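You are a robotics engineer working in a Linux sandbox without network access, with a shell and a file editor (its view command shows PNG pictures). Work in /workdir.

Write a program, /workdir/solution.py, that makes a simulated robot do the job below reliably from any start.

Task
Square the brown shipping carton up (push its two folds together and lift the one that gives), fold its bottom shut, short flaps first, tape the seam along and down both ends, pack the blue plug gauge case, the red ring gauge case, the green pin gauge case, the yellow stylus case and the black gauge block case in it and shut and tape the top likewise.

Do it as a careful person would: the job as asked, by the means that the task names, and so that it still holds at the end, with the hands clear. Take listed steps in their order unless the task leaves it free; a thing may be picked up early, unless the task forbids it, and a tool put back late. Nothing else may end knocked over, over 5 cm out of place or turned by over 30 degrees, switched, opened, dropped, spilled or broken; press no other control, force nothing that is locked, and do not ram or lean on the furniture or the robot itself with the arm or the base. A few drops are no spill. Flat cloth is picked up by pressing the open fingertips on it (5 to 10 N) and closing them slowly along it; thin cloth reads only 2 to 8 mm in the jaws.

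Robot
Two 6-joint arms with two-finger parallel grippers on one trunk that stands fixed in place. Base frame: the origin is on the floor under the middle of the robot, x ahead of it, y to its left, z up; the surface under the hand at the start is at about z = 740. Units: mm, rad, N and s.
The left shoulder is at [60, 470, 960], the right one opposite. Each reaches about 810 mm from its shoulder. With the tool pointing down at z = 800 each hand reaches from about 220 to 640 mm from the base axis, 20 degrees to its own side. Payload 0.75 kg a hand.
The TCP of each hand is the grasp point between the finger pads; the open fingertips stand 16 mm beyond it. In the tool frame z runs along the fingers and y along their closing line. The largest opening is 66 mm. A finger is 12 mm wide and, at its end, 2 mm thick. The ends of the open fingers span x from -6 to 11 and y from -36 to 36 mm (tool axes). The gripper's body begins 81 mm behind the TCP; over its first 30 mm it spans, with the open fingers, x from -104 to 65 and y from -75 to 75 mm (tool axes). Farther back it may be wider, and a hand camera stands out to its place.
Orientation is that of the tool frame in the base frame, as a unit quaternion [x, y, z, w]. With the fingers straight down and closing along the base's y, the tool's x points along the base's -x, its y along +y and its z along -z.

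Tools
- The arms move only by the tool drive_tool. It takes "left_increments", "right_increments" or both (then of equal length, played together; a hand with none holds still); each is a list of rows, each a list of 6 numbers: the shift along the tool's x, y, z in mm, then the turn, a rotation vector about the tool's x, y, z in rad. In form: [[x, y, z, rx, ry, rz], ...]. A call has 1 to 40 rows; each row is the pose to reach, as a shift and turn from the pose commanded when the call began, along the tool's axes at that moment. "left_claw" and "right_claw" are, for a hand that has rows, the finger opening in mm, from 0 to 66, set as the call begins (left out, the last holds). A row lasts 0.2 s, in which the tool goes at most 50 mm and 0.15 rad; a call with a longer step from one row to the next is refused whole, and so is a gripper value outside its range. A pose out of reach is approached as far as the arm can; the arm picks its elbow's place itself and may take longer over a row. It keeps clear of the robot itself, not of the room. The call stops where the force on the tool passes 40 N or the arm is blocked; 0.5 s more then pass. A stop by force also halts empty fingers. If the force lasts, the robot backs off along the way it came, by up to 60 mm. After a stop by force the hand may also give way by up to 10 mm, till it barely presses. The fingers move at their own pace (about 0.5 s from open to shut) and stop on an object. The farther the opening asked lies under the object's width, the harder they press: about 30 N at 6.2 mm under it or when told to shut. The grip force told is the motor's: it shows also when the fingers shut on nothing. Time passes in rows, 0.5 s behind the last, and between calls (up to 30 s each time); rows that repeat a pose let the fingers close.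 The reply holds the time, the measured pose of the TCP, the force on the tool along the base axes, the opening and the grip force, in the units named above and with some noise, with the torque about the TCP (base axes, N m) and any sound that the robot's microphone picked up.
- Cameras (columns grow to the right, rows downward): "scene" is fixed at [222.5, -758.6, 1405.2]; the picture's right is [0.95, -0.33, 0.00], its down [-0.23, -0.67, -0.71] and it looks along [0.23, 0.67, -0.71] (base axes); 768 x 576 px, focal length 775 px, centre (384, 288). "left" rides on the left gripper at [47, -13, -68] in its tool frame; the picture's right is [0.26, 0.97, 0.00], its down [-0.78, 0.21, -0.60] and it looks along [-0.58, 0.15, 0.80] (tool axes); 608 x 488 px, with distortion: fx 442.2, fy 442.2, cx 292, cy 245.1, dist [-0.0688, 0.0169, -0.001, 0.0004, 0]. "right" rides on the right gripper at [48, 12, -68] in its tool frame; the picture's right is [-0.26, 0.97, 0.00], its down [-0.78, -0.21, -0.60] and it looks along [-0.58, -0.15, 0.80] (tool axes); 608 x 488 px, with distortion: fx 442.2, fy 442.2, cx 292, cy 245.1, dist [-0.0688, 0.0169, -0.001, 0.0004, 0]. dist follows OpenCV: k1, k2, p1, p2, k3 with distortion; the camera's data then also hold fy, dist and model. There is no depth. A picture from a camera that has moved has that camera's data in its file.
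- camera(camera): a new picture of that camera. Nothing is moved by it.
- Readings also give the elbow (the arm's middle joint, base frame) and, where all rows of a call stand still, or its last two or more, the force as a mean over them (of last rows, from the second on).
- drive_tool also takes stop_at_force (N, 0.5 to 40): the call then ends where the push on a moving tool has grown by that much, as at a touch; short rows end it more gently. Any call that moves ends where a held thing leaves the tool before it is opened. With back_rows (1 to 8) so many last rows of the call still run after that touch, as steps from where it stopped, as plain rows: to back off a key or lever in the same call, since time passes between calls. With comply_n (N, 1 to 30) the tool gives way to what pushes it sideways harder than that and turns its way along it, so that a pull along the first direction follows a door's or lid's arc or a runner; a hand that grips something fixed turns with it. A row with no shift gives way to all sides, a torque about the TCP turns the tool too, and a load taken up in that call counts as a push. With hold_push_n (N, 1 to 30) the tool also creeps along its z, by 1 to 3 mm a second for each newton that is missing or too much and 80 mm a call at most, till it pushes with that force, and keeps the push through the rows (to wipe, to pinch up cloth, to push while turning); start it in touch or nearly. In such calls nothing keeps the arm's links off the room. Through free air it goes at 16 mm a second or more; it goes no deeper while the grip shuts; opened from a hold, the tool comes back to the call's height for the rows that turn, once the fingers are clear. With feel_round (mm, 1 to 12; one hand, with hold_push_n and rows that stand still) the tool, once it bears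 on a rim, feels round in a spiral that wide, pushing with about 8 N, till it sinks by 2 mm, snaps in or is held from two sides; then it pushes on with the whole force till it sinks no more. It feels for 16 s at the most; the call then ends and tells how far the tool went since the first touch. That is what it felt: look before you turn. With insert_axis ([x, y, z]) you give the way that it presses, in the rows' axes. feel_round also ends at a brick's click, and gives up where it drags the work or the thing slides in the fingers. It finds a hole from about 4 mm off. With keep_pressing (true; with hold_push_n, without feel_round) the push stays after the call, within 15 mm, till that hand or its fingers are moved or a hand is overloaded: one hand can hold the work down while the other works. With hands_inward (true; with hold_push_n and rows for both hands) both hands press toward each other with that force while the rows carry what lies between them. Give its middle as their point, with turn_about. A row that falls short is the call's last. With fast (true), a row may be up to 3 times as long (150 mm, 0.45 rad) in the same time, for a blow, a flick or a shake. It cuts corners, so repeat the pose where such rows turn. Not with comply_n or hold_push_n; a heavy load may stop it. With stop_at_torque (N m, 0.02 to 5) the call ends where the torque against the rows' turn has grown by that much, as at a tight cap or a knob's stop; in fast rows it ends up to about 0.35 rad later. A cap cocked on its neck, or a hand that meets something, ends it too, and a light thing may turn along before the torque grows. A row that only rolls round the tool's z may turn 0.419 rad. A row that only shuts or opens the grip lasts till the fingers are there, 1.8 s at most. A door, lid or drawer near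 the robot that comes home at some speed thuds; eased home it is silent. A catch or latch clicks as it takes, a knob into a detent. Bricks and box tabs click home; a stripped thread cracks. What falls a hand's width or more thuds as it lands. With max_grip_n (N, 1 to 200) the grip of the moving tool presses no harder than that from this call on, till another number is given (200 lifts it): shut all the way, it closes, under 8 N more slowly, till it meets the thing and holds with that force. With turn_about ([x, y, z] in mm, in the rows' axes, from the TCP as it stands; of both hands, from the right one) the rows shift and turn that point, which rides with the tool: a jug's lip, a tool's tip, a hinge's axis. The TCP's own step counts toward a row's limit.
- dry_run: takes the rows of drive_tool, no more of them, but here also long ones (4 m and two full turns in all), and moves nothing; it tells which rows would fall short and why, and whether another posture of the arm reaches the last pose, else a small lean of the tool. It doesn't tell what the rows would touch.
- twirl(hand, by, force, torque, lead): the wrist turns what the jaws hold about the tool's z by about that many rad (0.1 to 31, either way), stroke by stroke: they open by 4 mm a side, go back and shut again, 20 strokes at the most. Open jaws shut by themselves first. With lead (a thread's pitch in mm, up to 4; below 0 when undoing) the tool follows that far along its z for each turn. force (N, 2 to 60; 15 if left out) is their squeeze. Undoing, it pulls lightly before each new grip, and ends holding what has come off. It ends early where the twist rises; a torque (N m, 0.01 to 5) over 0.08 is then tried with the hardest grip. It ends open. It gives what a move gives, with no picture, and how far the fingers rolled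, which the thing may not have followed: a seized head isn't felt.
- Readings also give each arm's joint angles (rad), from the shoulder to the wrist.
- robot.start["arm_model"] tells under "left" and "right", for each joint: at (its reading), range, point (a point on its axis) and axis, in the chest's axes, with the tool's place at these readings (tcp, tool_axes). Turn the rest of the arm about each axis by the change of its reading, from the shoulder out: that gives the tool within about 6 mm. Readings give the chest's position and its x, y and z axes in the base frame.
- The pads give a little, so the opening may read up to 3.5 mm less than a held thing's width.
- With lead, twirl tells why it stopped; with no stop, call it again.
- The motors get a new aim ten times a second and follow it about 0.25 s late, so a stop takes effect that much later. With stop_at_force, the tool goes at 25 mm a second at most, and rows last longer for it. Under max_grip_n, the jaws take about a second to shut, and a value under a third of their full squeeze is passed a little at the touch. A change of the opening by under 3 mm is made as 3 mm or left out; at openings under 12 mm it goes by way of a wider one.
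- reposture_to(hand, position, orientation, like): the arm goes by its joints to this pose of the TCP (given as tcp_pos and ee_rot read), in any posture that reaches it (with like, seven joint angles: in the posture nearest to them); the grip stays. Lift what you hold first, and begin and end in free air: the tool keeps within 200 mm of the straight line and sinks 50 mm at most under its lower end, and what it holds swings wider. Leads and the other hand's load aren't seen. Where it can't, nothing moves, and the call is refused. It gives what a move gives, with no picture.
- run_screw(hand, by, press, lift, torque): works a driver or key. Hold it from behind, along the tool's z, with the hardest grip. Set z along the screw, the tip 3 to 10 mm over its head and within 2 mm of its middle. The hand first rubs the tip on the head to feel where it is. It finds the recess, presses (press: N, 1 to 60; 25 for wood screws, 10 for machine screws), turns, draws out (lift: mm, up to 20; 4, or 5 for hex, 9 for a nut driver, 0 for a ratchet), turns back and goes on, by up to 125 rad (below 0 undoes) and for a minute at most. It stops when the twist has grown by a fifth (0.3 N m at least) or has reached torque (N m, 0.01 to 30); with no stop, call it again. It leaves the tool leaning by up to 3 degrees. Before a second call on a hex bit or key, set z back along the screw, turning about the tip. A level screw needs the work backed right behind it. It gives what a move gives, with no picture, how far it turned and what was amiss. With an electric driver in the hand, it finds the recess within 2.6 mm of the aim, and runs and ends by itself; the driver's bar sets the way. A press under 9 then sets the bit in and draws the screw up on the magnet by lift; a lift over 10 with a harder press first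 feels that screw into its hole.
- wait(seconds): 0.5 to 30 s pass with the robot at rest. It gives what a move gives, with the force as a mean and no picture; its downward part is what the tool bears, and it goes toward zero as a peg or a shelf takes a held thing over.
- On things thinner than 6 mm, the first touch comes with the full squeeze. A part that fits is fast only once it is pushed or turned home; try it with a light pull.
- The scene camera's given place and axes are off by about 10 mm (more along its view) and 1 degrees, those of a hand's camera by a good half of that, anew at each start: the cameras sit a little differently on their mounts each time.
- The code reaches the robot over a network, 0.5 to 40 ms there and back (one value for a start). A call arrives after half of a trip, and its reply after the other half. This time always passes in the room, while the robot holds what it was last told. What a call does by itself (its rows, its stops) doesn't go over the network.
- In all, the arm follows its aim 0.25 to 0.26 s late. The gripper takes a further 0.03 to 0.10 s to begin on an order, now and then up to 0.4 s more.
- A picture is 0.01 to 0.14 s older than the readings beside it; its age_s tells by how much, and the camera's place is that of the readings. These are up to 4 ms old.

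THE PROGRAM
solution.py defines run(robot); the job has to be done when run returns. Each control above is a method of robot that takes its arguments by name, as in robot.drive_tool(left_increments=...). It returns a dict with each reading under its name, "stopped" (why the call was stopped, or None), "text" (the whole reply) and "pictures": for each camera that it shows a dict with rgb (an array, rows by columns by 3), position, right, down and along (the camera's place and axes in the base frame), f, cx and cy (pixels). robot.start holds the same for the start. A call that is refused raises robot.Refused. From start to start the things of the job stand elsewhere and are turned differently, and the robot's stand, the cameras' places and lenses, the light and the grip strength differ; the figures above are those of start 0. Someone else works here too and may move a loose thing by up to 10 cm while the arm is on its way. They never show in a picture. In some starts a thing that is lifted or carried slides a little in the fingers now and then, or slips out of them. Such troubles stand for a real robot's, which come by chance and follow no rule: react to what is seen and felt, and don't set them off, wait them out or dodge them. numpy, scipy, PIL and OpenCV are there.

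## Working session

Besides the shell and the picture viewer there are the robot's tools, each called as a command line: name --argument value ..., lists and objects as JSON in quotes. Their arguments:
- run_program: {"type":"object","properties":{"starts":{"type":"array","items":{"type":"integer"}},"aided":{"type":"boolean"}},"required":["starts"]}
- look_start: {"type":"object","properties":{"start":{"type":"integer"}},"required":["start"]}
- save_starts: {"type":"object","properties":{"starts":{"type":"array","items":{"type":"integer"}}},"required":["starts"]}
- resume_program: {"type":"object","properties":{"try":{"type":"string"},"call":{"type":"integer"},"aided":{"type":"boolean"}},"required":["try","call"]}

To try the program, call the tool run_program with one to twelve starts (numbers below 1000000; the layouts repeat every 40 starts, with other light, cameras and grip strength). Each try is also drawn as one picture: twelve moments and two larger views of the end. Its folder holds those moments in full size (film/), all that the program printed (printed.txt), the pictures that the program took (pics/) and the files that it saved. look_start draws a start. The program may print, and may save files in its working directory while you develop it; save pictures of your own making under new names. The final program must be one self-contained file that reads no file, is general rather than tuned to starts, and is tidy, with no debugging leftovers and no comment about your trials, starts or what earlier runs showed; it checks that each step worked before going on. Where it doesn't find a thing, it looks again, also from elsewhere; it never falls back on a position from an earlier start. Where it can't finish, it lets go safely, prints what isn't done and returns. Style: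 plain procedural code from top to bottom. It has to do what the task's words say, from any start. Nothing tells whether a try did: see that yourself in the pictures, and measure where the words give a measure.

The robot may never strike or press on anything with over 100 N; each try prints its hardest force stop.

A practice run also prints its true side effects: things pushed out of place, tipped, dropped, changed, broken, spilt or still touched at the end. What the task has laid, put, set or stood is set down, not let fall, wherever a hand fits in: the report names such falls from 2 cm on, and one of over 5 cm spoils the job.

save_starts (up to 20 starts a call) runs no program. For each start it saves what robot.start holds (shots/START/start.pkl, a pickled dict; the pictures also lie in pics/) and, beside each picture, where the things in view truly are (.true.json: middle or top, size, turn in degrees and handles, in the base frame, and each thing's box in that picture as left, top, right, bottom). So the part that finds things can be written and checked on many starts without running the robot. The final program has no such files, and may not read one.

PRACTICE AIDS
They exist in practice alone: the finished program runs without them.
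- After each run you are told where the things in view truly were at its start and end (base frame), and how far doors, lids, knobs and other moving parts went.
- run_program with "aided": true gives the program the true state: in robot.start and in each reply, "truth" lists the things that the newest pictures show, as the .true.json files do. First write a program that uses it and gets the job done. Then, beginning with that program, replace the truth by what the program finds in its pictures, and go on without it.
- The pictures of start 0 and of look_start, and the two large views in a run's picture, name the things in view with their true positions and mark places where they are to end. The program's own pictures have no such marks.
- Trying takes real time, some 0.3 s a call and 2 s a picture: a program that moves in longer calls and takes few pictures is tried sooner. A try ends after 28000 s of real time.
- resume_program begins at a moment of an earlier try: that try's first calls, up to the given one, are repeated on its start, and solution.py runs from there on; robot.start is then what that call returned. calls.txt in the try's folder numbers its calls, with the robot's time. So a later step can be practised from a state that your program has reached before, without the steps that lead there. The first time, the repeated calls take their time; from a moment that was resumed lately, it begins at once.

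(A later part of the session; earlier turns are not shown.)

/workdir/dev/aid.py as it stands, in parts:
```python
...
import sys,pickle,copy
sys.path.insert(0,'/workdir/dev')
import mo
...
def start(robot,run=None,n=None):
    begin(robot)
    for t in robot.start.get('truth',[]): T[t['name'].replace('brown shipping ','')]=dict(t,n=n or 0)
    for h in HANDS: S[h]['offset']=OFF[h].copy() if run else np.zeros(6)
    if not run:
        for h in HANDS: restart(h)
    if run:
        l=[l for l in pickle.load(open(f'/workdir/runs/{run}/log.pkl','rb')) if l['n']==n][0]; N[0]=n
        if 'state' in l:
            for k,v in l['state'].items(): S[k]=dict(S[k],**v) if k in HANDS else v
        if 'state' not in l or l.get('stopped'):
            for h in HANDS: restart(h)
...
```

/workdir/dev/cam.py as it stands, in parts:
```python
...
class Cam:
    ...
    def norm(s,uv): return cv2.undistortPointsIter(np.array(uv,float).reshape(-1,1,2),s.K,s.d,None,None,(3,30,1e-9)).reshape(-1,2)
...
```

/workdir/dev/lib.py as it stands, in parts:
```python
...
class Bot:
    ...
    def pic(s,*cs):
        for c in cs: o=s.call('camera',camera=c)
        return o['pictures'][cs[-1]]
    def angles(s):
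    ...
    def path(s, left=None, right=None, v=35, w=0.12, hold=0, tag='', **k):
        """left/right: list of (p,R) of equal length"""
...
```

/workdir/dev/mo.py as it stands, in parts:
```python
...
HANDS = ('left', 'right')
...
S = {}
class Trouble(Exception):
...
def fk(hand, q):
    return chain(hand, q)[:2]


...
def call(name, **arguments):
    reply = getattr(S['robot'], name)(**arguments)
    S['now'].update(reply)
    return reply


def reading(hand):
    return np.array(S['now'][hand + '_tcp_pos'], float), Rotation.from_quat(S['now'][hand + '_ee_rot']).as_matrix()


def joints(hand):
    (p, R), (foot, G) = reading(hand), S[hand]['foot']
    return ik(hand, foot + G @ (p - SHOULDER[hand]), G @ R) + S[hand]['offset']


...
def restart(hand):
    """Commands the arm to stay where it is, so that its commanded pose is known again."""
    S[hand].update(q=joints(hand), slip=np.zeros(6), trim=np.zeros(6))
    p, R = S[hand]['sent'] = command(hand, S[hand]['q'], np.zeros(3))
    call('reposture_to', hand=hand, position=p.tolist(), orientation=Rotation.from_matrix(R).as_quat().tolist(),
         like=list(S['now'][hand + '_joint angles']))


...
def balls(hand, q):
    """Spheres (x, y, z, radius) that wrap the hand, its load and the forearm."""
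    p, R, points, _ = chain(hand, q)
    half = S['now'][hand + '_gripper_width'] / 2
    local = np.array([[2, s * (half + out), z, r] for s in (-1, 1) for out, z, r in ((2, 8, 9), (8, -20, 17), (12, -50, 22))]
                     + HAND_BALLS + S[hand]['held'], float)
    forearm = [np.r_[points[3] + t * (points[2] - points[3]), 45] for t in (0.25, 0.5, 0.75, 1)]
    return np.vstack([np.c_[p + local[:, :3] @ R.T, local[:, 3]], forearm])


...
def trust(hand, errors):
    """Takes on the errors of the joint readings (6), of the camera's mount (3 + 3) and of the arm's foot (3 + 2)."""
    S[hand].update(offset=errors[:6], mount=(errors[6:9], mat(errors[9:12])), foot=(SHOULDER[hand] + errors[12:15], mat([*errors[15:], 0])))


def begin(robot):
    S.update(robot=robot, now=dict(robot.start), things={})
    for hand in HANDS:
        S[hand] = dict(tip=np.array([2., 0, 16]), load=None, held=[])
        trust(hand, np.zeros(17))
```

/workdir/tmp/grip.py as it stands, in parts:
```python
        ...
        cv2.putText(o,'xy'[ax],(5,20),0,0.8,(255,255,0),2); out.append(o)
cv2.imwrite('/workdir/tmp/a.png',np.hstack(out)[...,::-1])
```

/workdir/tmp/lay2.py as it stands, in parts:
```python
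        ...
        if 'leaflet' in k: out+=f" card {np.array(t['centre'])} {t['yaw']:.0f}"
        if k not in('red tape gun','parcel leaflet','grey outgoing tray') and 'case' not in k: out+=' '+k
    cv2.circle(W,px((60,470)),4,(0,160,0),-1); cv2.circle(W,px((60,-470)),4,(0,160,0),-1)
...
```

run_program --starts '[47,58,69,83,91,113]' --aided true

```text
start 47: the program ran to its end; ended at 87 s after 45 calls; force stops 0; side effects: none; picture: runs/058_start47/film.png
truly, at the start (base frame, mm): brown shipping carton middle [500.0, -200.0, 742.0], turned -80.0 degrees; blue plug gauge case middle [583.0, 113.0, 758.0], turned -85.0 degrees; brown shipping carton inside top [456.0, -208.0, 823.0], turned -80.0 degrees; red ring gauge case middle [610.0, 29.0, 759.0], turned -85.0 degrees; green pin gauge case middle [449.0, 16.0, 760.0], turned -85.0 degrees; yellow stylus case middle [457.0, 102.0, 757.0], turned -85.0 degrees; black gauge block case middle [529.0, 22.0, 758.0], turned -85.0 degrees; brown shipping carton front bottom flap middle [410.0, -216.0, 742.0], turned to 0.0 degrees (shut 90.0, open 0.0); brown shipping carton left bottom flap middle [407.0, -181.0, 748.0], turned to 0.0 degrees (shut 90.0, open 0.0); brown shipping carton back bottom flap middle [439.0, -374.0, 751.0], turned to 0.0 degrees (shut 90.0, open 0.0); brown shipping carton left wall middle [493.0, -165.0, 748.0], turned to 2.0 degrees (shut 90.0, open 0.0); brown shipping carton back wall middle [529.0, -357.0, 751.0], turned to 178.0 degrees (shut 90.0, open 0.0); brown shipping carton left top flap middle [579.0, -150.0, 748.0], turned to 0.0 degrees (shut 90.0, open 0.0); brown shipping carton front top flap middle [590.0, -183.0, 742.0], turned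 to 0.0 degrees (shut 90.0, open 0.0); brown shipping carton back top flap middle [619.0, -341.0, 751.0], turned to 0.0 degrees (shut 90.0, open 0.0); red tape gun middle [497.0, -550.0, 769.0], turned -4.0 degrees
truly, at the end (base frame, mm): brown shipping carton middle [500.0, -200.0, 742.0], turned -80.0 degrees; blue plug gauge case middle [583.0, 113.0, 758.0], turned -85.0 degrees; brown shipping carton inside top [456.0, -208.0, 823.0], turned -80.0 degrees; red ring gauge case middle [610.0, 29.0, 759.0], turned -85.0 degrees; green pin gauge case middle [449.0, 16.0, 760.0], turned -85.0 degrees; yellow stylus case middle [457.0, 102.0, 757.0], turned -85.0 degrees; black gauge block case middle [529.0, 22.0, 758.0], turned -85.0 degrees; brown shipping carton back bottom flap middle [439.0, -374.0, 751.0], turned to 0.0 degrees (shut 90.0, open 0.0); brown shipping carton right bottom flap middle [449.0, -408.0, 745.0], turned to -0.0 degrees (shut 90.0, open 0.0); red tape gun middle [497.0, -550.0, 769.0], turned -4.0 degrees; brown shipping carton back wall middle [529.0, -357.0, 751.0], turned to 178.0 degrees (shut 90.0, open 0.0); brown shipping carton front bottom flap middle [410.0, -216.0, 742.0], turned to 0.0 degrees (shut 90.0, open 0.0); brown shipping carton left bottom flap middle [407.0, -181.0, 748.0], turned to 0.0 degrees (shut 90.0, open 0.0)
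truly, parts that move: brown shipping carton front bottom flap turns from 90 (shut) to 0 (open) degrees: 0 at the start, 0 to 0 on the way, 0 at the end; brown shipping carton left bottom flap turns from 90 (shut) to 0 (open) degrees: 0 at the start, 0 to 0 on the way, 0 at the end; brown shipping carton back bottom flap turns from 90 (shut) to 0 (open) degrees: 0 at the start, 0 to 0 on the way, 0 at the end; brown shipping carton left wall turns from 90 (shut) to 0 (open) degrees: 2 at the start, 2 to 2 on the way, 2 at the end; brown shipping carton back wall turns from 90 (shut) to 0 (open) degrees: 178 at the start, 178 to 178 on the way, 178 at the end; brown shipping carton left top flap turns from 90 (shut) to 0 (open) degrees: 0 at the start, 0 to 0 on the way, 0 at the end; brown shipping carton front top flap turns from 90 (shut) to 0 (open) degrees: 0 at the start, 0 to 0 on the way, 0 at the end; brown shipping carton back top flap turns from 90 (shut) to 0 (open) degrees: 0 at the start, 0 to 0 on the way, 0 at the end

start 58: the program ran to its end; ended at 88 s after 45 calls; force stops 0; side effects: none; picture: runs/058_start58/film.png
truly, at the start (base frame, mm): brown shipping carton middle [476.0, -214.0, 742.0], turned -102.0 degrees; blue plug gauge case middle [545.0, 94.0, 758.0], turned -96.0 degrees; brown shipping carton inside top [433.0, -205.0, 823.0], turned -102.0 degrees; red ring gauge case middle [556.0, 6.0, 759.0], turned -96.0 degrees; green pin gauge case middle [394.0, 23.0, 760.0], turned -96.0 degrees; yellow stylus case middle [418.0, 107.0, 757.0], turned -96.0 degrees; black gauge block case middle [474.0, 15.0, 758.0], turned -96.0 degrees; grey outgoing tray middle [478.0, 55.0, 748.0], turned -96.0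 degrees; brown shipping carton left bottom flap middle [398.0, -161.0, 748.0], turned to 0.0 degrees (shut 90.0, open 0.0); brown shipping carton front bottom flap middle [387.0, -195.0, 742.0], turned to 0.0 degrees (shut 90.0, open 0.0); brown shipping carton left wall middle [484.0, -180.0, 748.0], turned to 2.0 degrees (shut 90.0, open 0.0); brown shipping carton back bottom flap middle [354.0, -351.0, 751.0], turned to 0.0 degrees (shut 90.0, open 0.0); brown shipping carton back wall middle [443.0, -370.0, 751.0], turned to 178.0 degrees (shut 90.0, open 0.0); brown shipping carton right bottom flap middle [350.0, -386.0, 745.0], turned to -0.0 degrees (shut 90.0, open 0.0); brown shipping carton left top flap middle [569.0, -198.0, 748.0], turned to 0.0 degrees (shut 90.0, open 0.0); brown shipping carton front top flap middle [566.0, -233.0, 742.0], turned to 0.0 degrees (shut 90.0, open 0.0)
truly, at the end (base frame, mm): brown shipping carton middle [476.0, -214.0, 742.0], turned -102.0 degrees; blue plug gauge case middle [545.0, 94.0, 758.0], turned -96.0 degrees; brown shipping carton inside top [433.0, -205.0, 823.0], turned -102.0 degrees; red ring gauge case middle [556.0, 6.0, 759.0], turned -96.0 degrees; green pin gauge case middle [394.0, 23.0, 760.0], turned -96.0 degrees; yellow stylus case middle [418.0, 107.0, 757.0], turned -96.0 degrees; black gauge block case middle [474.0, 15.0, 758.0], turned -96.0 degrees; brown shipping carton right bottom flap middle [350.0, -386.0, 745.0], turned to -0.0 degrees (shut 90.0, open 0.0); brown shipping carton back bottom flap middle [354.0, -351.0, 751.0], turned to 0.0 degrees (shut 90.0, open 0.0); brown shipping carton right wall middle [436.0, -405.0, 745.0], turned to 2.0 degrees (shut 90.0, open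 0.0); brown shipping carton back wall middle [443.0, -370.0, 751.0], turned to 178.0 degrees (shut 90.0, open 0.0); brown shipping carton right top flap middle [521.0, -423.0, 745.0], turned to -0.0 degrees (shut 90.0, open 0.0); brown shipping carton back top flap middle [532.0, -389.0, 751.0], turned to 0.0 degrees (shut 90.0, open 0.0); red tape gun middle [517.0, -590.0, 769.0], turned 6.0 degrees; brown shipping carton front bottom flap middle [387.0, -195.0, 742.0], turned to 0.0 degrees (shut 90.0, open 0.0); brown shipping carton left bottom flap middle [398.0, -161.0, 748.0], turned to 0.0 degrees (shut 90.0, open 0.0)
truly, parts that move: brown shipping carton left bottom flap turns from 90 (shut) to 0 (open) degrees: 0 at the start, 0 to 0 on the way, 0 at the end; brown shipping carton front bottom flap turns from 90 (shut) to 0 (open) degrees: 0 at the start, 0 to 0 on the way, 0 at the end; brown shipping carton left wall turns from 90 (shut) to 0 (open) degrees: 2 at the start, 2 to 2 on the way, 2 at the end; brown shipping carton back bottom flap turns from 90 (shut) to 0 (open) degrees: 0 at the start, 0 to 0 on the way, 0 at the end; brown shipping carton back wall turns from 90 (shut) to 0 (open) degrees: 178 at the start, 178 to 178 on the way, 178 at the end; brown shipping carton right bottom flap turns from 90 (shut) to 0 (open) degrees: -0 at the start, -0 to -0 on the way, -0 at the end; brown shipping carton left top flap turns from 90 (shut) to 0 (open) degrees: 0 at the start, 0 to 0 on the way, 0 at the end; brown shipping carton front top flap turns from 90 (shut) to 0 (open) degrees: 0 at the start, 0 to 0 on the way, 0 at the end

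start 69: the program ran to its end; ended at 87 s after 45 calls; force stops 0; side effects: none; picture: runs/058_start69/film.png
truly, at the start (base frame, mm): brown shipping carton middle [369.0, -149.0, 742.0], turned -114.0 degrees; blue plug gauge case middle [442.0, 156.0, 758.0], turned -90.0 degrees; brown shipping carton inside top [328.0, -130.0, 823.0], turned -114.0 degrees; red ring gauge case middle [462.0, 70.0, 759.0], turned -90.0 degrees; green pin gauge case middle [300.0, 70.0, 760.0], turned -90.0 degrees; yellow stylus case middle [315.0, 156.0, 757.0], turned -90.0 degrees; black gauge block case middle [380.0, 70.0, 758.0], turned -90.0 degrees; brown shipping carton left wall middle [383.0, -117.0, 748.0], turned to 2.0 degrees (shut 90.0, open 0.0); brown shipping carton left top flap middle [463.0, -153.0, 748.0], turned to 0.0 degrees (shut 90.0, open 0.0); brown shipping carton front top flap middle [452.0, -186.0, 742.0], turned to 0.0 degrees (shut 90.0, open 0.0); brown shipping carton left bottom flap middle [304.0, -81.0, 748.0], turned to 0.0 degrees (shut 90.0, open 0.0); brown shipping carton front bottom flap middle [286.0, -111.0, 742.0], turned to 0.0 degrees (shut 90.0, open 0.0); grey outgoing tray middle [380.0, 110.0, 748.0], turned -90.0 degrees; brown shipping carton back wall middle [303.0, -295.0, 751.0], turned to 178.0 degrees (shut 90.0, open 0.0); brown shipping carton back top flap middle [387.0, -332.0, 751.0], turned to 0.0 degrees (shut 90.0, open 0.0); brown shipping carton back bottom flap middle [220.0, -257.0, 751.0], turned to 0.0 degrees (shut 90.0, open 0.0)
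truly, at the end (base frame, mm): brown shipping carton middle [369.0, -149.0, 742.0], turned -114.0 degrees; blue plug gauge case middle [442.0, 156.0, 758.0], turned -90.0 degrees; brown shipping carton inside top [328.0, -130.0, 823.0], turned -114.0 degrees; red ring gauge case middle [462.0, 70.0, 759.0], turned -90.0 degrees; green pin gauge case middle [300.0, 70.0, 760.0], turned -90.0 degrees; yellow stylus case middle [315.0, 156.0, 757.0], turned -90.0 degrees; black gauge block case middle [380.0, 70.0, 758.0], turned -90.0 degrees; red tape gun middle [356.0, -526.0, 769.0], turned -6.0 degrees; brown shipping carton right wall middle [289.0, -327.0, 745.0], turned to 2.0 degrees (shut 90.0, open 0.0); brown shipping carton right top flap middle [369.0, -362.0, 745.0], turned to -0.0 degrees (shut 90.0, open 0.0); brown shipping carton back wall middle [303.0, -295.0, 751.0], turned to 178.0 degrees (shut 90.0, open 0.0); brown shipping carton right bottom flap middle [209.0, -291.0, 745.0], turned to -0.0 degrees (shut 90.0, open 0.0); brown shipping carton back top flap middle [387.0, -332.0, 751.0], turned to 0.0 degrees (shut 90.0, open 0.0); brown shipping carton back bottom flap middle [220.0, -257.0, 751.0], turned to 0.0 degrees (shut 90.0, open 0.0); brown shipping carton front top flap middle [452.0, -186.0, 742.0], turned to 0.0 degrees (shut 90.0, open 0.0); brown shipping carton front bottom flap middle [286.0, -111.0, 742.0], turned to 0.0 degrees (shut 90.0, open 0.0)
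truly, parts that move: brown shipping carton left wall turns from 90 (shut) to 0 (open) degrees: 2 at the start, 2 to 2 on the way, 2 at the end; brown shipping carton left top flap turns from 90 (shut) to 0 (open) degrees: 0 at the start, 0 to 0 on the way, 0 at the end; brown shipping carton front top flap turns from 90 (shut) to 0 (open) degrees: 0 at the start, 0 to 0 on the way, 0 at the end; brown shipping carton left bottom flap turns from 90 (shut) to 0 (open) degrees: 0 at the start, 0 to 0 on the way, 0 at the end; brown shipping carton front bottom flap turns from 90 (shut) to 0 (open) degrees: 0 at the start, 0 to 0 on the way, 0 at the end; brown shipping carton back wall turns from 90 (shut) to 0 (open) degrees: 178 at the start, 178 to 178 on the way, 178 at the end; brown shipping carton back top flap turns from 90 (shut) to 0 (open) degrees: 0 at the start, 0 to 0 on the way, 0 at the end; brown shipping carton back bottom flap turns from 90 (shut) to 0 (open) degrees: 0 at the start, 0 to 0 on the way, 0 at the end

start 83: the program ran to its end; ended at 88 s after 45 calls; force stops 0; side effects: none; picture: runs/058_start83/film.png
truly, at the start (base frame, mm): brown shipping carton middle [438.0, -116.0, 742.0], turned -93.0 degrees; blue plug gauge case middle [357.0, 239.0, 758.0], turned -5.0 degrees; brown shipping carton inside top [393.0, -114.0, 823.0], turned -93.0 degrees; red ring gauge case middle [445.0, 251.0, 759.0], turned -5.0 degrees; green pin gauge case middle [431.0, 90.0, 760.0], turned -5.0 degrees; yellow stylus case middle [347.0, 112.0, 757.0], turned -5.0 degrees; black gauge block case middle [438.0, 170.0, 758.0], turned -5.0 degrees; brown shipping carton left bottom flap middle [352.0, -76.0, 748.0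], turned to 0.0 degrees (shut 90.0, open 0.0); brown shipping carton front bottom flap middle [347.0, -111.0, 742.0], turned to 0.0 degrees (shut 90.0, open 0.0); brown shipping carton left wall middle [440.0, -81.0, 748.0], turned to 2.0 degrees (shut 90.0, open 0.0); brown shipping carton back bottom flap middle [339.0, -271.0, 751.0], turned to 0.0 degrees (shut 90.0, open 0.0); brown shipping carton left top flap middle [527.0, -85.0, 748.0], turned to 0.0 degrees (shut 90.0, open 0.0); brown shipping carton back wall middle [430.0, -276.0, 751.0], turned to 178.0 degrees (shut 90.0, open 0.0); brown shipping carton front top flap middle [529.0, -120.0, 742.0], turned to 0.0 degrees (shut 90.0, open 0.0); grey outgoing tray middle [398.0, 173.0, 748.0], turned -5.0 degrees; brown shipping carton back top flap middle [521.0, -280.0, 751.0], turned to 0.0 degrees (shut 90.0, open 0.0)
truly, at the end (base frame, mm): brown shipping carton middle [438.0, -116.0, 742.0], turned -93.0 degrees; blue plug gauge case middle [357.0, 239.0, 758.0], turned -5.0 degrees; brown shipping carton inside top [393.0, -114.0, 823.0], turned -93.0 degrees; red ring gauge case middle [445.0, 251.0, 759.0], turned -5.0 degrees; green pin gauge case middle [431.0, 90.0, 760.0], turned -5.0 degrees; yellow stylus case middle [347.0, 112.0, 757.0], turned -5.0 degrees; black gauge block case middle [438.0, 170.0, 758.0], turned -5.0 degrees; brown shipping carton right bottom flap middle [341.0, -306.0, 745.0], turned to -0.0 degrees (shut 90.0, open 0.0); red tape gun middle [440.0, -473.0, 769.0], turned 11.0 degrees; brown shipping carton back bottom flap middle [339.0, -271.0, 751.0], turned to 0.0 degrees (shut 90.0, open 0.0); brown shipping carton right wall middle [428.0, -311.0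, 745.0], turned to 2.0 degrees (shut 90.0, open 0.0); brown shipping carton back wall middle [430.0, -276.0, 751.0], turned to 178.0 degrees (shut 90.0, open 0.0); yellow polishing cloth middle [401.0, -733.0, 759.0], its own corners [[345.0, -735.0, 741.0], [400.0, -815.0, 741.0], [451.0, -812.0, 745.0], [390.0, -594.0, 741.0]], 27% lying open; grey outgoing tray middle [398.0, 173.0, 748.0], turned -5.0 degrees; brown shipping carton back top flap middle [521.0, -280.0, 751.0], turned to 0.0 degrees (shut 90.0, open 0.0); brown shipping carton front bottom flap middle [347.0, -111.0, 742.0], turned to 0.0 degrees (shut 90.0, open 0.0)
truly, parts that move: brown shipping carton left bottom flap turns from 90 (shut) to 0 (open) degrees: 0 at the start, 0 to 0 on the way, 0 at the end; brown shipping carton front bottom flap turns from 90 (shut) to 0 (open) degrees: 0 at the start, 0 to 0 on the way, 0 at the end; brown shipping carton left wall turns from 90 (shut) to 0 (open) degrees: 2 at the start, 2 to 2 on the way, 2 at the end; brown shipping carton back bottom flap turns from 90 (shut) to 0 (open) degrees: 0 at the start, 0 to 0 on the way, 0 at the end; brown shipping carton left top flap turns from 90 (shut) to 0 (open) degrees: 0 at the start, 0 to 0 on the way, 0 at the end; brown shipping carton back wall turns from 90 (shut) to 0 (open) degrees: 178 at the start, 178 to 178 on the way, 178 at the end; brown shipping carton front top flap turns from 90 (shut) to 0 (open) degrees: 0 at the start, 0 to 0 on the way, 0 at the end; brown shipping carton back top flap turns from 90 (shut) to 0 (open) degrees: 0 at the start, 0 to 0 on the way, 0 at the end

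start 91: the program ran to its end; ended at 88 s after 45 calls; force stops 0; side effects: none; picture: runs/058_start91/film.png
truly, at the start (base frame, mm): brown shipping carton middle [384.0, -158.0, 742.0], turned -88.0 degrees; blue plug gauge case middle [434.0, 170.0, 758.0], turned -82.0 degrees; brown shipping carton inside top [340.0, -159.0, 823.0], turned -88.0 degrees; red ring gauge case middle [466.0, 88.0, 759.0], turned -82.0 degrees; green pin gauge case middle [305.0, 65.0, 760.0], turned -82.0 degrees; yellow stylus case middle [308.0, 152.0, 757.0], turned -82.0 degrees; black gauge block case middle [384.0, 76.0, 758.0], turned -82.0 degrees; grey outgoing tray middle [379.0, 116.0, 748.0], turned -82.0 degrees; brown shipping carton back wall middle [390.0, -318.0, 751.0], turned to 178.0 degrees (shut 90.0, open 0.0); brown shipping carton back bottom flap middle [299.0, -321.0, 751.0], turned to 0.0 degrees (shut 90.0, open 0.0); brown shipping carton left wall middle [383.0, -123.0, 748.0], turned to 2.0 degrees (shut 90.0, open 0.0); brown shipping carton back top flap middle [481.0, -315.0, 751.0], turned to 0.0 degrees (shut 90.0, open 0.0); brown shipping carton front bottom flap middle [293.0, -161.0, 742.0], turned to 0.0 degrees (shut 90.0, open 0.0); brown shipping carton left bottom flap middle [296.0, -126.0, 748.0], turned to 0.0 degrees (shut 90.0, open 0.0); brown shipping carton front top flap middle [476.0, -155.0, 742.0], turned to 0.0 degrees (shut 90.0, open 0.0); brown shipping carton left top flap middle [470.0, -120.0, 748.0], turned to 0.0 degrees (shut 90.0, open 0.0)
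truly, at the end (base frame, mm): brown shipping carton middle [384.0, -158.0, 742.0], turned -88.0 degrees; blue plug gauge case middle [434.0, 170.0, 758.0], turned -82.0 degrees; brown shipping carton inside top [340.0, -159.0, 823.0], turned -88.0 degrees; red ring gauge case middle [466.0, 88.0, 759.0], turned -82.0 degrees; green pin gauge case middle [305.0, 65.0, 760.0], turned -82.0 degrees; yellow stylus case middle [308.0, 152.0, 757.0], turned -82.0 degrees; black gauge block case middle [384.0, 76.0, 758.0], turned -82.0 degrees; brown shipping carton right bottom flap middle [304.0, -356.0, 745.0], turned to -0.0 degrees (shut 90.0, open 0.0); red tape gun middle [388.0, -499.0, 769.0], turned -14.0 degrees; brown shipping carton back bottom flap middle [299.0, -321.0, 751.0], turned to 0.0 degrees (shut 90.0, open 0.0); brown shipping carton right wall middle [391.0, -353.0, 745.0], turned to 2.0 degrees (shut 90.0, open 0.0); brown shipping carton back wall middle [390.0, -318.0, 751.0], turned to 178.0 degrees (shut 90.0, open 0.0); brown shipping carton right top flap middle [478.0, -350.0, 745.0], turned to -0.0 degrees (shut 90.0, open 0.0); brown shipping carton back top flap middle [481.0, -315.0, 751.0], turned to 0.0 degrees (shut 90.0, open 0.0); yellow polishing cloth middle [351.0, -783.0, 759.0], its own corners [[295.0, -785.0, 741.0], [350.0, -865.0, 741.0], [401.0, -862.0, 745.0], [340.0, -644.0, 741.0]], 27% lying open; brown shipping carton front bottom flap middle [293.0, -161.0, 742.0], turned to 0.0 degrees (shut 90.0, open 0.0)
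truly, parts that move: brown shipping carton back wall turns from 90 (shut) to 0 (open) degrees: 178 at the start, 178 to 178 on the way, 178 at the end; brown shipping carton back bottom flap turns from 90 (shut) to 0 (open) degrees: 0 at the start, 0 to 0 on the way, 0 at the end; brown shipping carton left wall turns from 90 (shut) to 0 (open) degrees: 2 at the start, 2 to 2 on the way, 2 at the end; brown shipping carton back top flap turns from 90 (shut) to 0 (open) degrees: 0 at the start, 0 to 0 on the way, 0 at the end; brown shipping carton front bottom flap turns from 90 (shut) to 0 (open) degrees: 0 at the start, 0 to 0 on the way, 0 at the end; brown shipping carton left bottom flap turns from 90 (shut) to 0 (open) degrees: 0 at the start, 0 to 0 on the way, 0 at the end; brown shipping carton front top flap turns from 90 (shut) to 0 (open) degrees: 0 at the start, 0 to 0 on the way, 0 at the end; brown shipping carton left top flap turns from 90 (shut) to 0 (open) degrees: 0 at the start, 0 to 0 on the way, 0 at the end

start 113: the program ran to its end; ended at 88 s after 45 calls; force stops 0; side effects: none; picture: runs/058_start113/film.png
truly, at the start (base frame, mm): brown shipping carton middle [442.0, -114.0, 742.0], turned -79.0 degrees; blue plug gauge case middle [457.0, 211.0, 758.0], turned -90.0 degrees; brown shipping carton inside top [398.0, -123.0, 823.0], turned -79.0 degrees; red ring gauge case middle [477.0, 125.0, 759.0], turned -90.0 degrees; green pin gauge case middle [315.0, 125.0, 760.0], turned -90.0 degrees; yellow stylus case middle [330.0, 211.0, 757.0], turned -90.0 degrees; black gauge block case middle [395.0, 125.0, 758.0], turned -90.0 degrees; brown shipping carton left bottom flap middle [349.0,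 -97.0, 748.0], turned to 0.0 degrees (shut 90.0, open 0.0); brown shipping carton front bottom flap middle [352.0, -132.0, 742.0], turned to 0.0 degrees (shut 90.0, open 0.0); brown shipping carton left wall middle [435.0, -80.0, 748.0], turned to 2.0 degrees (shut 90.0, open 0.0); brown shipping carton back bottom flap middle [383.0, -289.0, 751.0], turned to 0.0 degrees (shut 90.0, open 0.0); brown shipping carton left top flap middle [521.0, -63.0, 748.0], turned to 0.0 degrees (shut 90.0, open 0.0); brown shipping carton front top flap middle [531.0, -97.0, 742.0], turned to 0.0 degrees (shut 90.0, open 0.0); grey outgoing tray middle [395.0, 165.0, 748.0], turned -90.0 degrees; brown shipping carton back wall middle [472.0, -271.0, 751.0], turned to 178.0 degrees (shut 90.0, open 0.0); brown shipping carton right bottom flap middle [393.0, -322.0, 745.0], turned to -0.0 degrees (shut 90.0, open 0.0)
truly, at the end (base frame, mm): brown shipping carton middle [442.0, -114.0, 742.0], turned -79.0 degrees; blue plug gauge case middle [457.0, 211.0, 758.0], turned -90.0 degrees; brown shipping carton inside top [398.0, -123.0, 823.0], turned -79.0 degrees; red ring gauge case middle [477.0, 125.0, 759.0], turned -90.0 degrees; green pin gauge case middle [315.0, 125.0, 760.0], turned -90.0 degrees; yellow stylus case middle [330.0, 211.0, 757.0], turned -90.0 degrees; black gauge block case middle [395.0, 125.0, 758.0], turned -90.0 degrees; red tape gun middle [441.0, -457.0, 769.0], turned 3.0 degrees; brown shipping carton right bottom flap middle [393.0, -322.0, 745.0], turned to -0.0 degrees (shut 90.0, open 0.0); brown shipping carton back bottom flap middle [383.0, -289.0, 751.0], turned to 0.0 degrees (shut 90.0, open 0.0); brown shipping carton back wall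 middle [472.0, -271.0, 751.0], turned to 178.0 degrees (shut 90.0, open 0.0); grey outgoing tray middle [395.0, 165.0, 748.0], turned -90.0 degrees; brown shipping carton front bottom flap middle [352.0, -132.0, 742.0], turned to 0.0 degrees (shut 90.0, open 0.0); brown shipping carton right top flap middle [565.0, -289.0, 745.0], turned to -0.0 degrees (shut 90.0, open 0.0)
truly, parts that move: brown shipping carton left bottom flap turns from 90 (shut) to 0 (open) degrees: 0 at the start, 0 to 0 on the way, 0 at the end; brown shipping carton front bottom flap turns from 90 (shut) to 0 (open) degrees: 0 at the start, 0 to 0 on the way, 0 at the end; brown shipping carton left wall turns from 90 (shut) to 0 (open) degrees: 2 at the start, 2 to 2 on the way, 2 at the end; brown shipping carton back bottom flap turns from 90 (shut) to 0 (open) degrees: 0 at the start, 0 to 0 on the way, 0 at the end; brown shipping carton left top flap turns from 90 (shut) to 0 (open) degrees: 0 at the start, 0 to 0 on the way, 0 at the end; brown shipping carton front top flap turns from 90 (shut) to 0 (open) degrees: 0 at the start, 0 to 0 on the way, 0 at the end; brown shipping carton back wall turns from 90 (shut) to 0 (open) degrees: 178 at the start, 178 to 178 on the way, 178 at the end; brown shipping carton right bottom flap turns from 90 (shut) to 0 (open) degrees: -0 at the start, -0 to -0 on the way, -0 at the end
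```

```bash
cd /workdir; cat > dev/see.py <<'E'
import cv2
from scipy.optimize import least_squares
from scipy.sparse import coo_matrix
from scipy.sparse.csgraph import connected_components
from mo import *

TABLE = 740.
LEVELS = np.array([TABLE, TABLE + 12.8])


def snap(hand):
    picture = call('camera', camera=hand)['pictures'][hand]
    p, R = reading(hand)
    axes = Rotation.from_matrix(np.column_stack([picture['right'], picture['down'], picture['along']])).as_matrix()
    return aim(dict(hand=hand, rgb=picture['rgb'], q=joints(hand) - S[hand]['offset'], mount=(R.T @ (picture['position'] - p), R.T @ axes),
                    focal=np.array([picture['f'], picture['fy']]), centre=np.array([picture['cx'], picture['cy']]), dist=picture['dist']))


def aim(view):
    arm = S[view['hand']]
    p, R = fk(view['hand'], view['q'] + arm['offset'])
    view['eye'], view['axes'] = p + R @ (view['mount'][0] + arm['mount'][0]), R @ view['mount'][1] @ arm['mount'][1]
    return view


def project(view, points):
    c = (np.asarray(points) - view['eye']) @ view['axes']
    n = c[..., :2] / np.maximum(c[..., 2:], 1)
    r = np.minimum((n * n).sum(axis=-1, keepdims=True), 2)
    k1, k2, p1, p2, _ = view['dist']
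    return (n * (1 + r * (k1 + r * k2) + 2 * (n @ [p2, p1])[..., None]) + r * [p2, p1]) * view['focal'] + view['centre']


def sample(view, image, points):
    pixels = project(view, points).astype(np.float32)
    return cv2.remap(image, pixels[..., 0], pixels[..., 1], cv2.INTER_LINEAR)


def grid(low, high, step, z):
    x, y = np.meshgrid(np.arange(low[0], high[0], step), np.arange(low[1], high[1], step), indexing='ij')
    return np.dstack([x, y, np.full_like(x, z)])


def features(view):
    """Distinct spots of a picture as seen from above: their places on the table, rays in the camera's axes, and looks."""
    middle = view['eye'] + view['axes'][:, 2] * (TABLE - view['eye'][2]) / view['axes'][2, 2]
    points = grid(middle - 350, middle + 350, 0.7, TABLE + 5)
    grey = cv2.GaussianBlur(cv2.cvtColor(view['rgb'], cv2.COLOR_RGB2GRAY), (0, 0), 0.6)
    inside = cv2.erode(sample(view, S[view['hand']]['clear'], points), np.ones((9, 9)))
    spots, looks = cv2.SIFT_create(1500, contrastThreshold=0.012).detectAndCompute(sample(view, grey, points), inside)
    places = points[0, 0] + np.array([[s.pt[1], s.pt[0], 0] for s in spots]) * 0.7
    rays = (places - view['eye']) @ view['axes']
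    return places, rays / np.linalg.norm(rays, axis=1, keepdims=True), looks


def matches(views):
    """For all spots their view and ray; the pairs of spots that look alike; and which pairs lie in one plane."""
    found = [features(v) for v in views]
    first = np.cumsum([0] + [len(f[0]) for f in found])
    pairs, flat = [], []
    for i, (places, _, looks) in enumerate(found):
        for j in range(i):
            alike = np.array([(a.queryIdx, a.trainIdx) for a, b in cv2.BFMatcher().knnMatch(looks, found[j][2], k=2)
                              if a.distance < 0.78 * b.distance and np.linalg.norm(places[a.queryIdx] - found[j][0][a.trainIdx]) < 160])
            if len(alike) >= 12:
                good = cv2.findHomography(places[alike[:, 0], :2], found[j][0][alike[:, 1], :2], cv2.RANSAC, 4.0)[1].ravel() > 0
                pairs += list(alike + first[[i, j]])
                flat += list(good & (good.sum() >= 10))
    return np.repeat(np.arange(len(views)), np.diff(first)), np.vstack([f[1] for f in found]), np.array(pairs), np.array(flat)


def triangulate(views, seen, rays, spot):
    """The points that the rays meet in, and by how many pixels each ray misses its point."""
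    eyes = np.array([v['eye'] for v in views])[seen]
    rays = np.einsum('nij,nj->ni', np.array([v['axes'] for v in views])[seen], rays)
    across = np.eye(3) - rays[:, :, None] * rays[:, None]
    gather = coo_matrix((np.ones(len(spot)), (spot, np.arange(len(spot))))).tocsr()
    points = np.linalg.solve((gather @ across.reshape(-1, 9)).reshape(-1, 3, 3) + 1e-9 * np.eye(3),
                             (gather @ np.einsum('nij,nj->ni', across, eyes))[..., None])[..., 0]
    d = points[spot] - eyes
    return points, np.cross(rays, d) / np.linalg.norm(d, axis=1, keepdims=True) * views[0]['focal'][0]


def calibrate(views):
    """Finds the errors of both arms that make all views agree. Returns the points that the views share."""
    spread = np.array([0.04] * 6 + [6.] * 3 + [0.01] * 3 + [3.] * 3 + [0.006] * 2)
    seen, rays, pairs, good = matches(views)
    x = np.zeros(34)

    def meet(x, sightings):
        for hand, errors in zip(HANDS, x.reshape(2, 17) * spread):
            trust(hand, errors)
        return triangulate([aim(v) for v in views], *sightings)

    def misses(x):
        points, miss = meet(x, sightings)
        return np.r_[(miss * weight[spot, None]).ravel(), (points[:, 2] - level) * pull, x * 0.7]

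    for scales in ((30, 10, 4, 2), (2, 1.2, 1, 1)):
        spot = connected_components(coo_matrix((np.ones(good.sum()), pairs[good].T), shape=(len(seen),) * 2))[1]
        keep = np.bincount(spot)[spot] >= 3
        spot = np.unique(spot[keep], return_inverse=True)[1]
        sightings = seen[keep], rays[keep], spot
        for scale in scales:
            points, miss = meet(x, sightings)
            worst = np.zeros(len(points))
            np.maximum.at(worst, spot, np.linalg.norm(miss, axis=1))
            weight = 1 / np.sqrt(1 + (worst / scale) ** 4)
            off = points[:, 2, None] - LEVELS
            off -= max(np.arange(-7, 7, 0.25), key=lambda dz: weight @ np.exp(-((off - dz) / 1.5) ** 2).sum(axis=1))
            level = LEVELS[np.abs(off).argmin(axis=1)]
            pull = 0.25 * weight * (np.abs(off).min(axis=1) < 1.8) * (scale < 2)
            x = least_squares(misses, x, max_nfev=3).x
        miss = meet(x, (seen[pairs].ravel(), rays[pairs].reshape(-1, 3), np.repeat(np.arange(len(pairs)), 2)))[1]
        good = np.linalg.norm(miss[::2], axis=1) < 0.9
    if np.mean(worst < 2) < 0.6:
        raise Trouble('the pictures do not agree with each other')
    S['dbg'] = worst, np.bincount(seen[keep]), x
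    return meet(x, sightings)[0][worst < 1.5]
E
cat > dev/off.py <<'E'
"""offline access to logged pictures"""
import sys,pickle; sys.path.insert(0,'/workdir/dev')
import mo,see
from see import *
np.set_printoptions(precision=2,suppress=True,linewidth=200)
class Rb: start={}
def load(run,errors=None):
    L=pickle.load(open(f'/workdir/runs/{run}/log.pkl','rb')); V=[]; T={}
    begin(Rb)
    if errors is not None:
        for h,e in zip(HANDS,errors): trust(h,e)
    for l in L:
        S['now'].update(l)
        for t in l.get('truth',[]): T[t['name'].replace('brown shipping ','')]=t
        for c in l.get('pictures',{}):
            if c!='scene':
                see.call=lambda *a,**k:l
                v=snap(c); v.update(n=l['n'],truth=dict(T),now=l.get('truth'),width=S['now'][c+'_gripper_width']); V.append(v)
    return V,T
def masks(V):
    for h in HANDS:
        S[h]['clear']=cv2.erode(np.uint8(np.sort([v['rgb'].max(axis=2) for v in V if v['hand']==h],axis=0)[-2]>90)*255,np.ones((7,7)))
E
cat > tmp/cal.py <<'E'
import sys,time; sys.path.insert(0,'/workdir/dev')
from off import *
for run in sys.argv[1:]:
    V,T=load(run); masks(V); t=time.time(); P=calibrate(V); worst,cnt,x=S['dbg']
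    E=x.reshape(2,17)*np.array([0.04] * 6 + [6.] * 3 + [0.01] * 3 + [3.] * 3 + [0.006] * 2)
    pickle.dump((E,P),open(f'/workdir/tmp/cal_{run}.pkl','wb'))
    cs=[]
    for k,c in T.items():
        if 'case' in k:
            near=(np.linalg.norm(P[:,:2]-c['centre'][:2],axis=1)<16)
            if near.any(): cs.append(np.median(P[near,2])-c['foot_top_z'][1])
    z=P[:,2]
    print(run,'t%.0f'%(time.time()-t),len(P),'ok %.2f'%(worst<2).mean(),'min',cnt.min(),[(int((abs(z-l)<3).sum()),round(np.median(z[abs(z-l)<3]),1)) for l in LEVELS],np.round(cs,1),'high',(z>800).sum(),E[:,12:15].round(1).ravel(),np.degrees(E[:,15:]).ravel())
E
(python3 tmp/cal.py 058_start{47,58,69,83,91,113} > tmp/o1 2>&1 & python3 tmp/cal.py 056_start{27,7,22,9,13,15} > tmp/o2 2>&1; wait); cat tmp/o1 tmp/o2 | sed 's/np.float64//g'
```

```text
058_start47 t14 478 ok 0.88 min 17 [(126, (740.1)), (212, (752.8))] [0.6 0.5 0.4 0.4 0.7] high 0 [-0.1  0.  -4.1  0.1 -0.   1.2] [-0.26  0.26  0.17  0.13]
058_start58 t15 613 ok 0.89 min 77 [(130, (739.8)), (321, (752.9))] [-0.2  0.1  0.2 -0.4  0.1] high 1 [-0.1 -1.2  0.6  0.1  1.2 -0.1] [-0.18 -0.1  -0.05 -0.3 ]
058_start69 t15 808 ok 0.92 min 78 [(210, (740.0)), (322, (752.8))] [-0.1 -0.1  0.2 -0.1  0.1] high 8 [-0.   2.2  0.1  0.  -2.2  1. ] [-0.27 -0.4   0.01 -0.02]
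058_start83 t15 794 ok 0.92 min 114 [(252, (740.0)), (334, (752.8))] [0.2 0.1 0.3 0.6 0.4] high 4 [-0.   0.7  0.2  0.  -0.7  1.5] [-0.16 -0.02 -0.03 -0.44]
058_start91 t15 684 ok 0.90 min 104 [(140, (740.1)), (299, (752.8))] [0.3 0.4 0.1 0.1 0.4] high 6 [-0.1  1.  -0.5  0.1 -1.   0.6] [0.23 0.53 0.03 0.51]
058_start113 t15 763 ok 0.90 min 100 [(192, (739.8)), (315, (752.9))] [-0.   0.   0.4  0.3  0. ] high 8 [-0.   0.6  0.9  0.  -0.6 -0.1] [ 0.13  0.48  0.19 -0.25]
056_start27 t14 386 ok 0.90 min 0 [(66, (740.0)), (178, (752.8))] [-0.9 -0.3 -0.5 -0.7 -0.5] high 17 [ 0.1  4.5  1.3 -0.1 -4.5  2.2] [ 0.07  0.04  0.05 -0.23]
056_start7 t12 266 ok 0.91 min 0 [(21, (740.0)), (65, (752.9))] [1.4 1.2 0.5 0.6 0.9] high 0 [-0.1  1.4 -3.   0.1 -1.4  1. ] [0.31 0.15 0.3  0.21]
056_start22 t14 563 ok 0.95 min 8 [(151, (740.0)), (225, (752.8))] [-0.6 -0.5 -0.4 -0.6 -0.3] high 0 [-0.  -0.1  0.3  0.   0.1  2.4] [ 0.28 -0.08 -0.36  0.29]
056_start9 t14 420 ok 0.92 min 4 [(51, (739.8)), (224, (752.9))] [0.2 0.5 0.3 0.4 0.3] high 0 [-0.2 -1.1 -0.1  0.2  1.1  0.2] [ 0.04 -0.12 -0.   -0.03]
056_start13 t18 448 ok 0.91 min 8 [(67, (739.8)), (190, (752.8))] [0.1 0.5 0.2 0.6 0.4] high 0 [-0.  -0.6  0.1  0.   0.6  1.2] [ 0.02  0.25 -0.07  0.45]
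056_start15 t17 669 ok 0.95 min 15 [(183, (740.1)), (212, (752.8))] [0.2 0.2 0.2 0.3 0.2] high 21 [ 0.1 -0.2  2.1 -0.1  0.2 -0.2] [ 0.18  0.38 -0.25  0.06]
```

```bash
cd /workdir; cat > tmp/mos.py <<'E'
import sys,time; sys.path.insert(0,'/workdir/dev')
from off import *
ims=[]
for run in sys.argv[1:]:
    E,P=pickle.load(open(f'/workdir/tmp/cal_{run}.pkl','rb')); V,T=load(run,E); masks(V)
    G=grid((120,-850),(860,480),1.5,746.)
    st=[]
    for v in V:
        im=sample(v,v['rgb'],G).astype(np.float32); im[sample(v,S[v['hand']]['clear'],G)<255]=np.nan; st.append(im)
    m=np.nan_to_num(np.nanmedian(st,axis=0)).astype(np.uint8)[::-1,::-1,::-1].copy()
    cv2.putText(m,run,(5,15),0,.5,(0,255,255)); ims.append(m)
    print(run,T.get('parcel leaflet'),T['carton']['centre'])
cv2.imwrite('/workdir/tmp/a.png',np.vstack([np.hstack(ims[i:i+2]) for i in range(0,len(ims),2)]))
E
python3 tmp/mos.py 058_start{47,58,69,83,91,113} 2>&1 | grep -v -i -e warn -e nanmed; grep -l leaflet shots/*/pics/*.true.json | wc -l
```

```text
058_start47 None [500.0, -200.0, 742.0]
058_start58 None [476.0, -214.0, 742.0]
058_start69 {'name': 'parcel leaflet', 'centre': [696.0, -212.0, 873.0], 'size': [420.0, 193.0, 265.0], 'yaw': -93.0, 'tilt': 0, 'foot_top_z': [740.0, 1005.0]} [369.0, -149.0, 742.0]
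058_start83 {'name': 'parcel leaflet', 'centre': [736.0, -136.0, 873.0], 'size': [420.0, 193.0, 265.0], 'yaw': -102.0, 'tilt': 0, 'foot_top_z': [740.0, 1005.0]} [438.0, -116.0, 742.0]
058_start91 {'name': 'parcel leaflet', 'centre': [725.0, -219.0, 873.0], 'size': [420.0, 193.0, 265.0], 'yaw': -87.0, 'tilt': 0, 'foot_top_z': [740.0, 1005.0]} [384.0, -158.0, 742.0]
058_start113 None [442.0, -114.0, 742.0]
0
```

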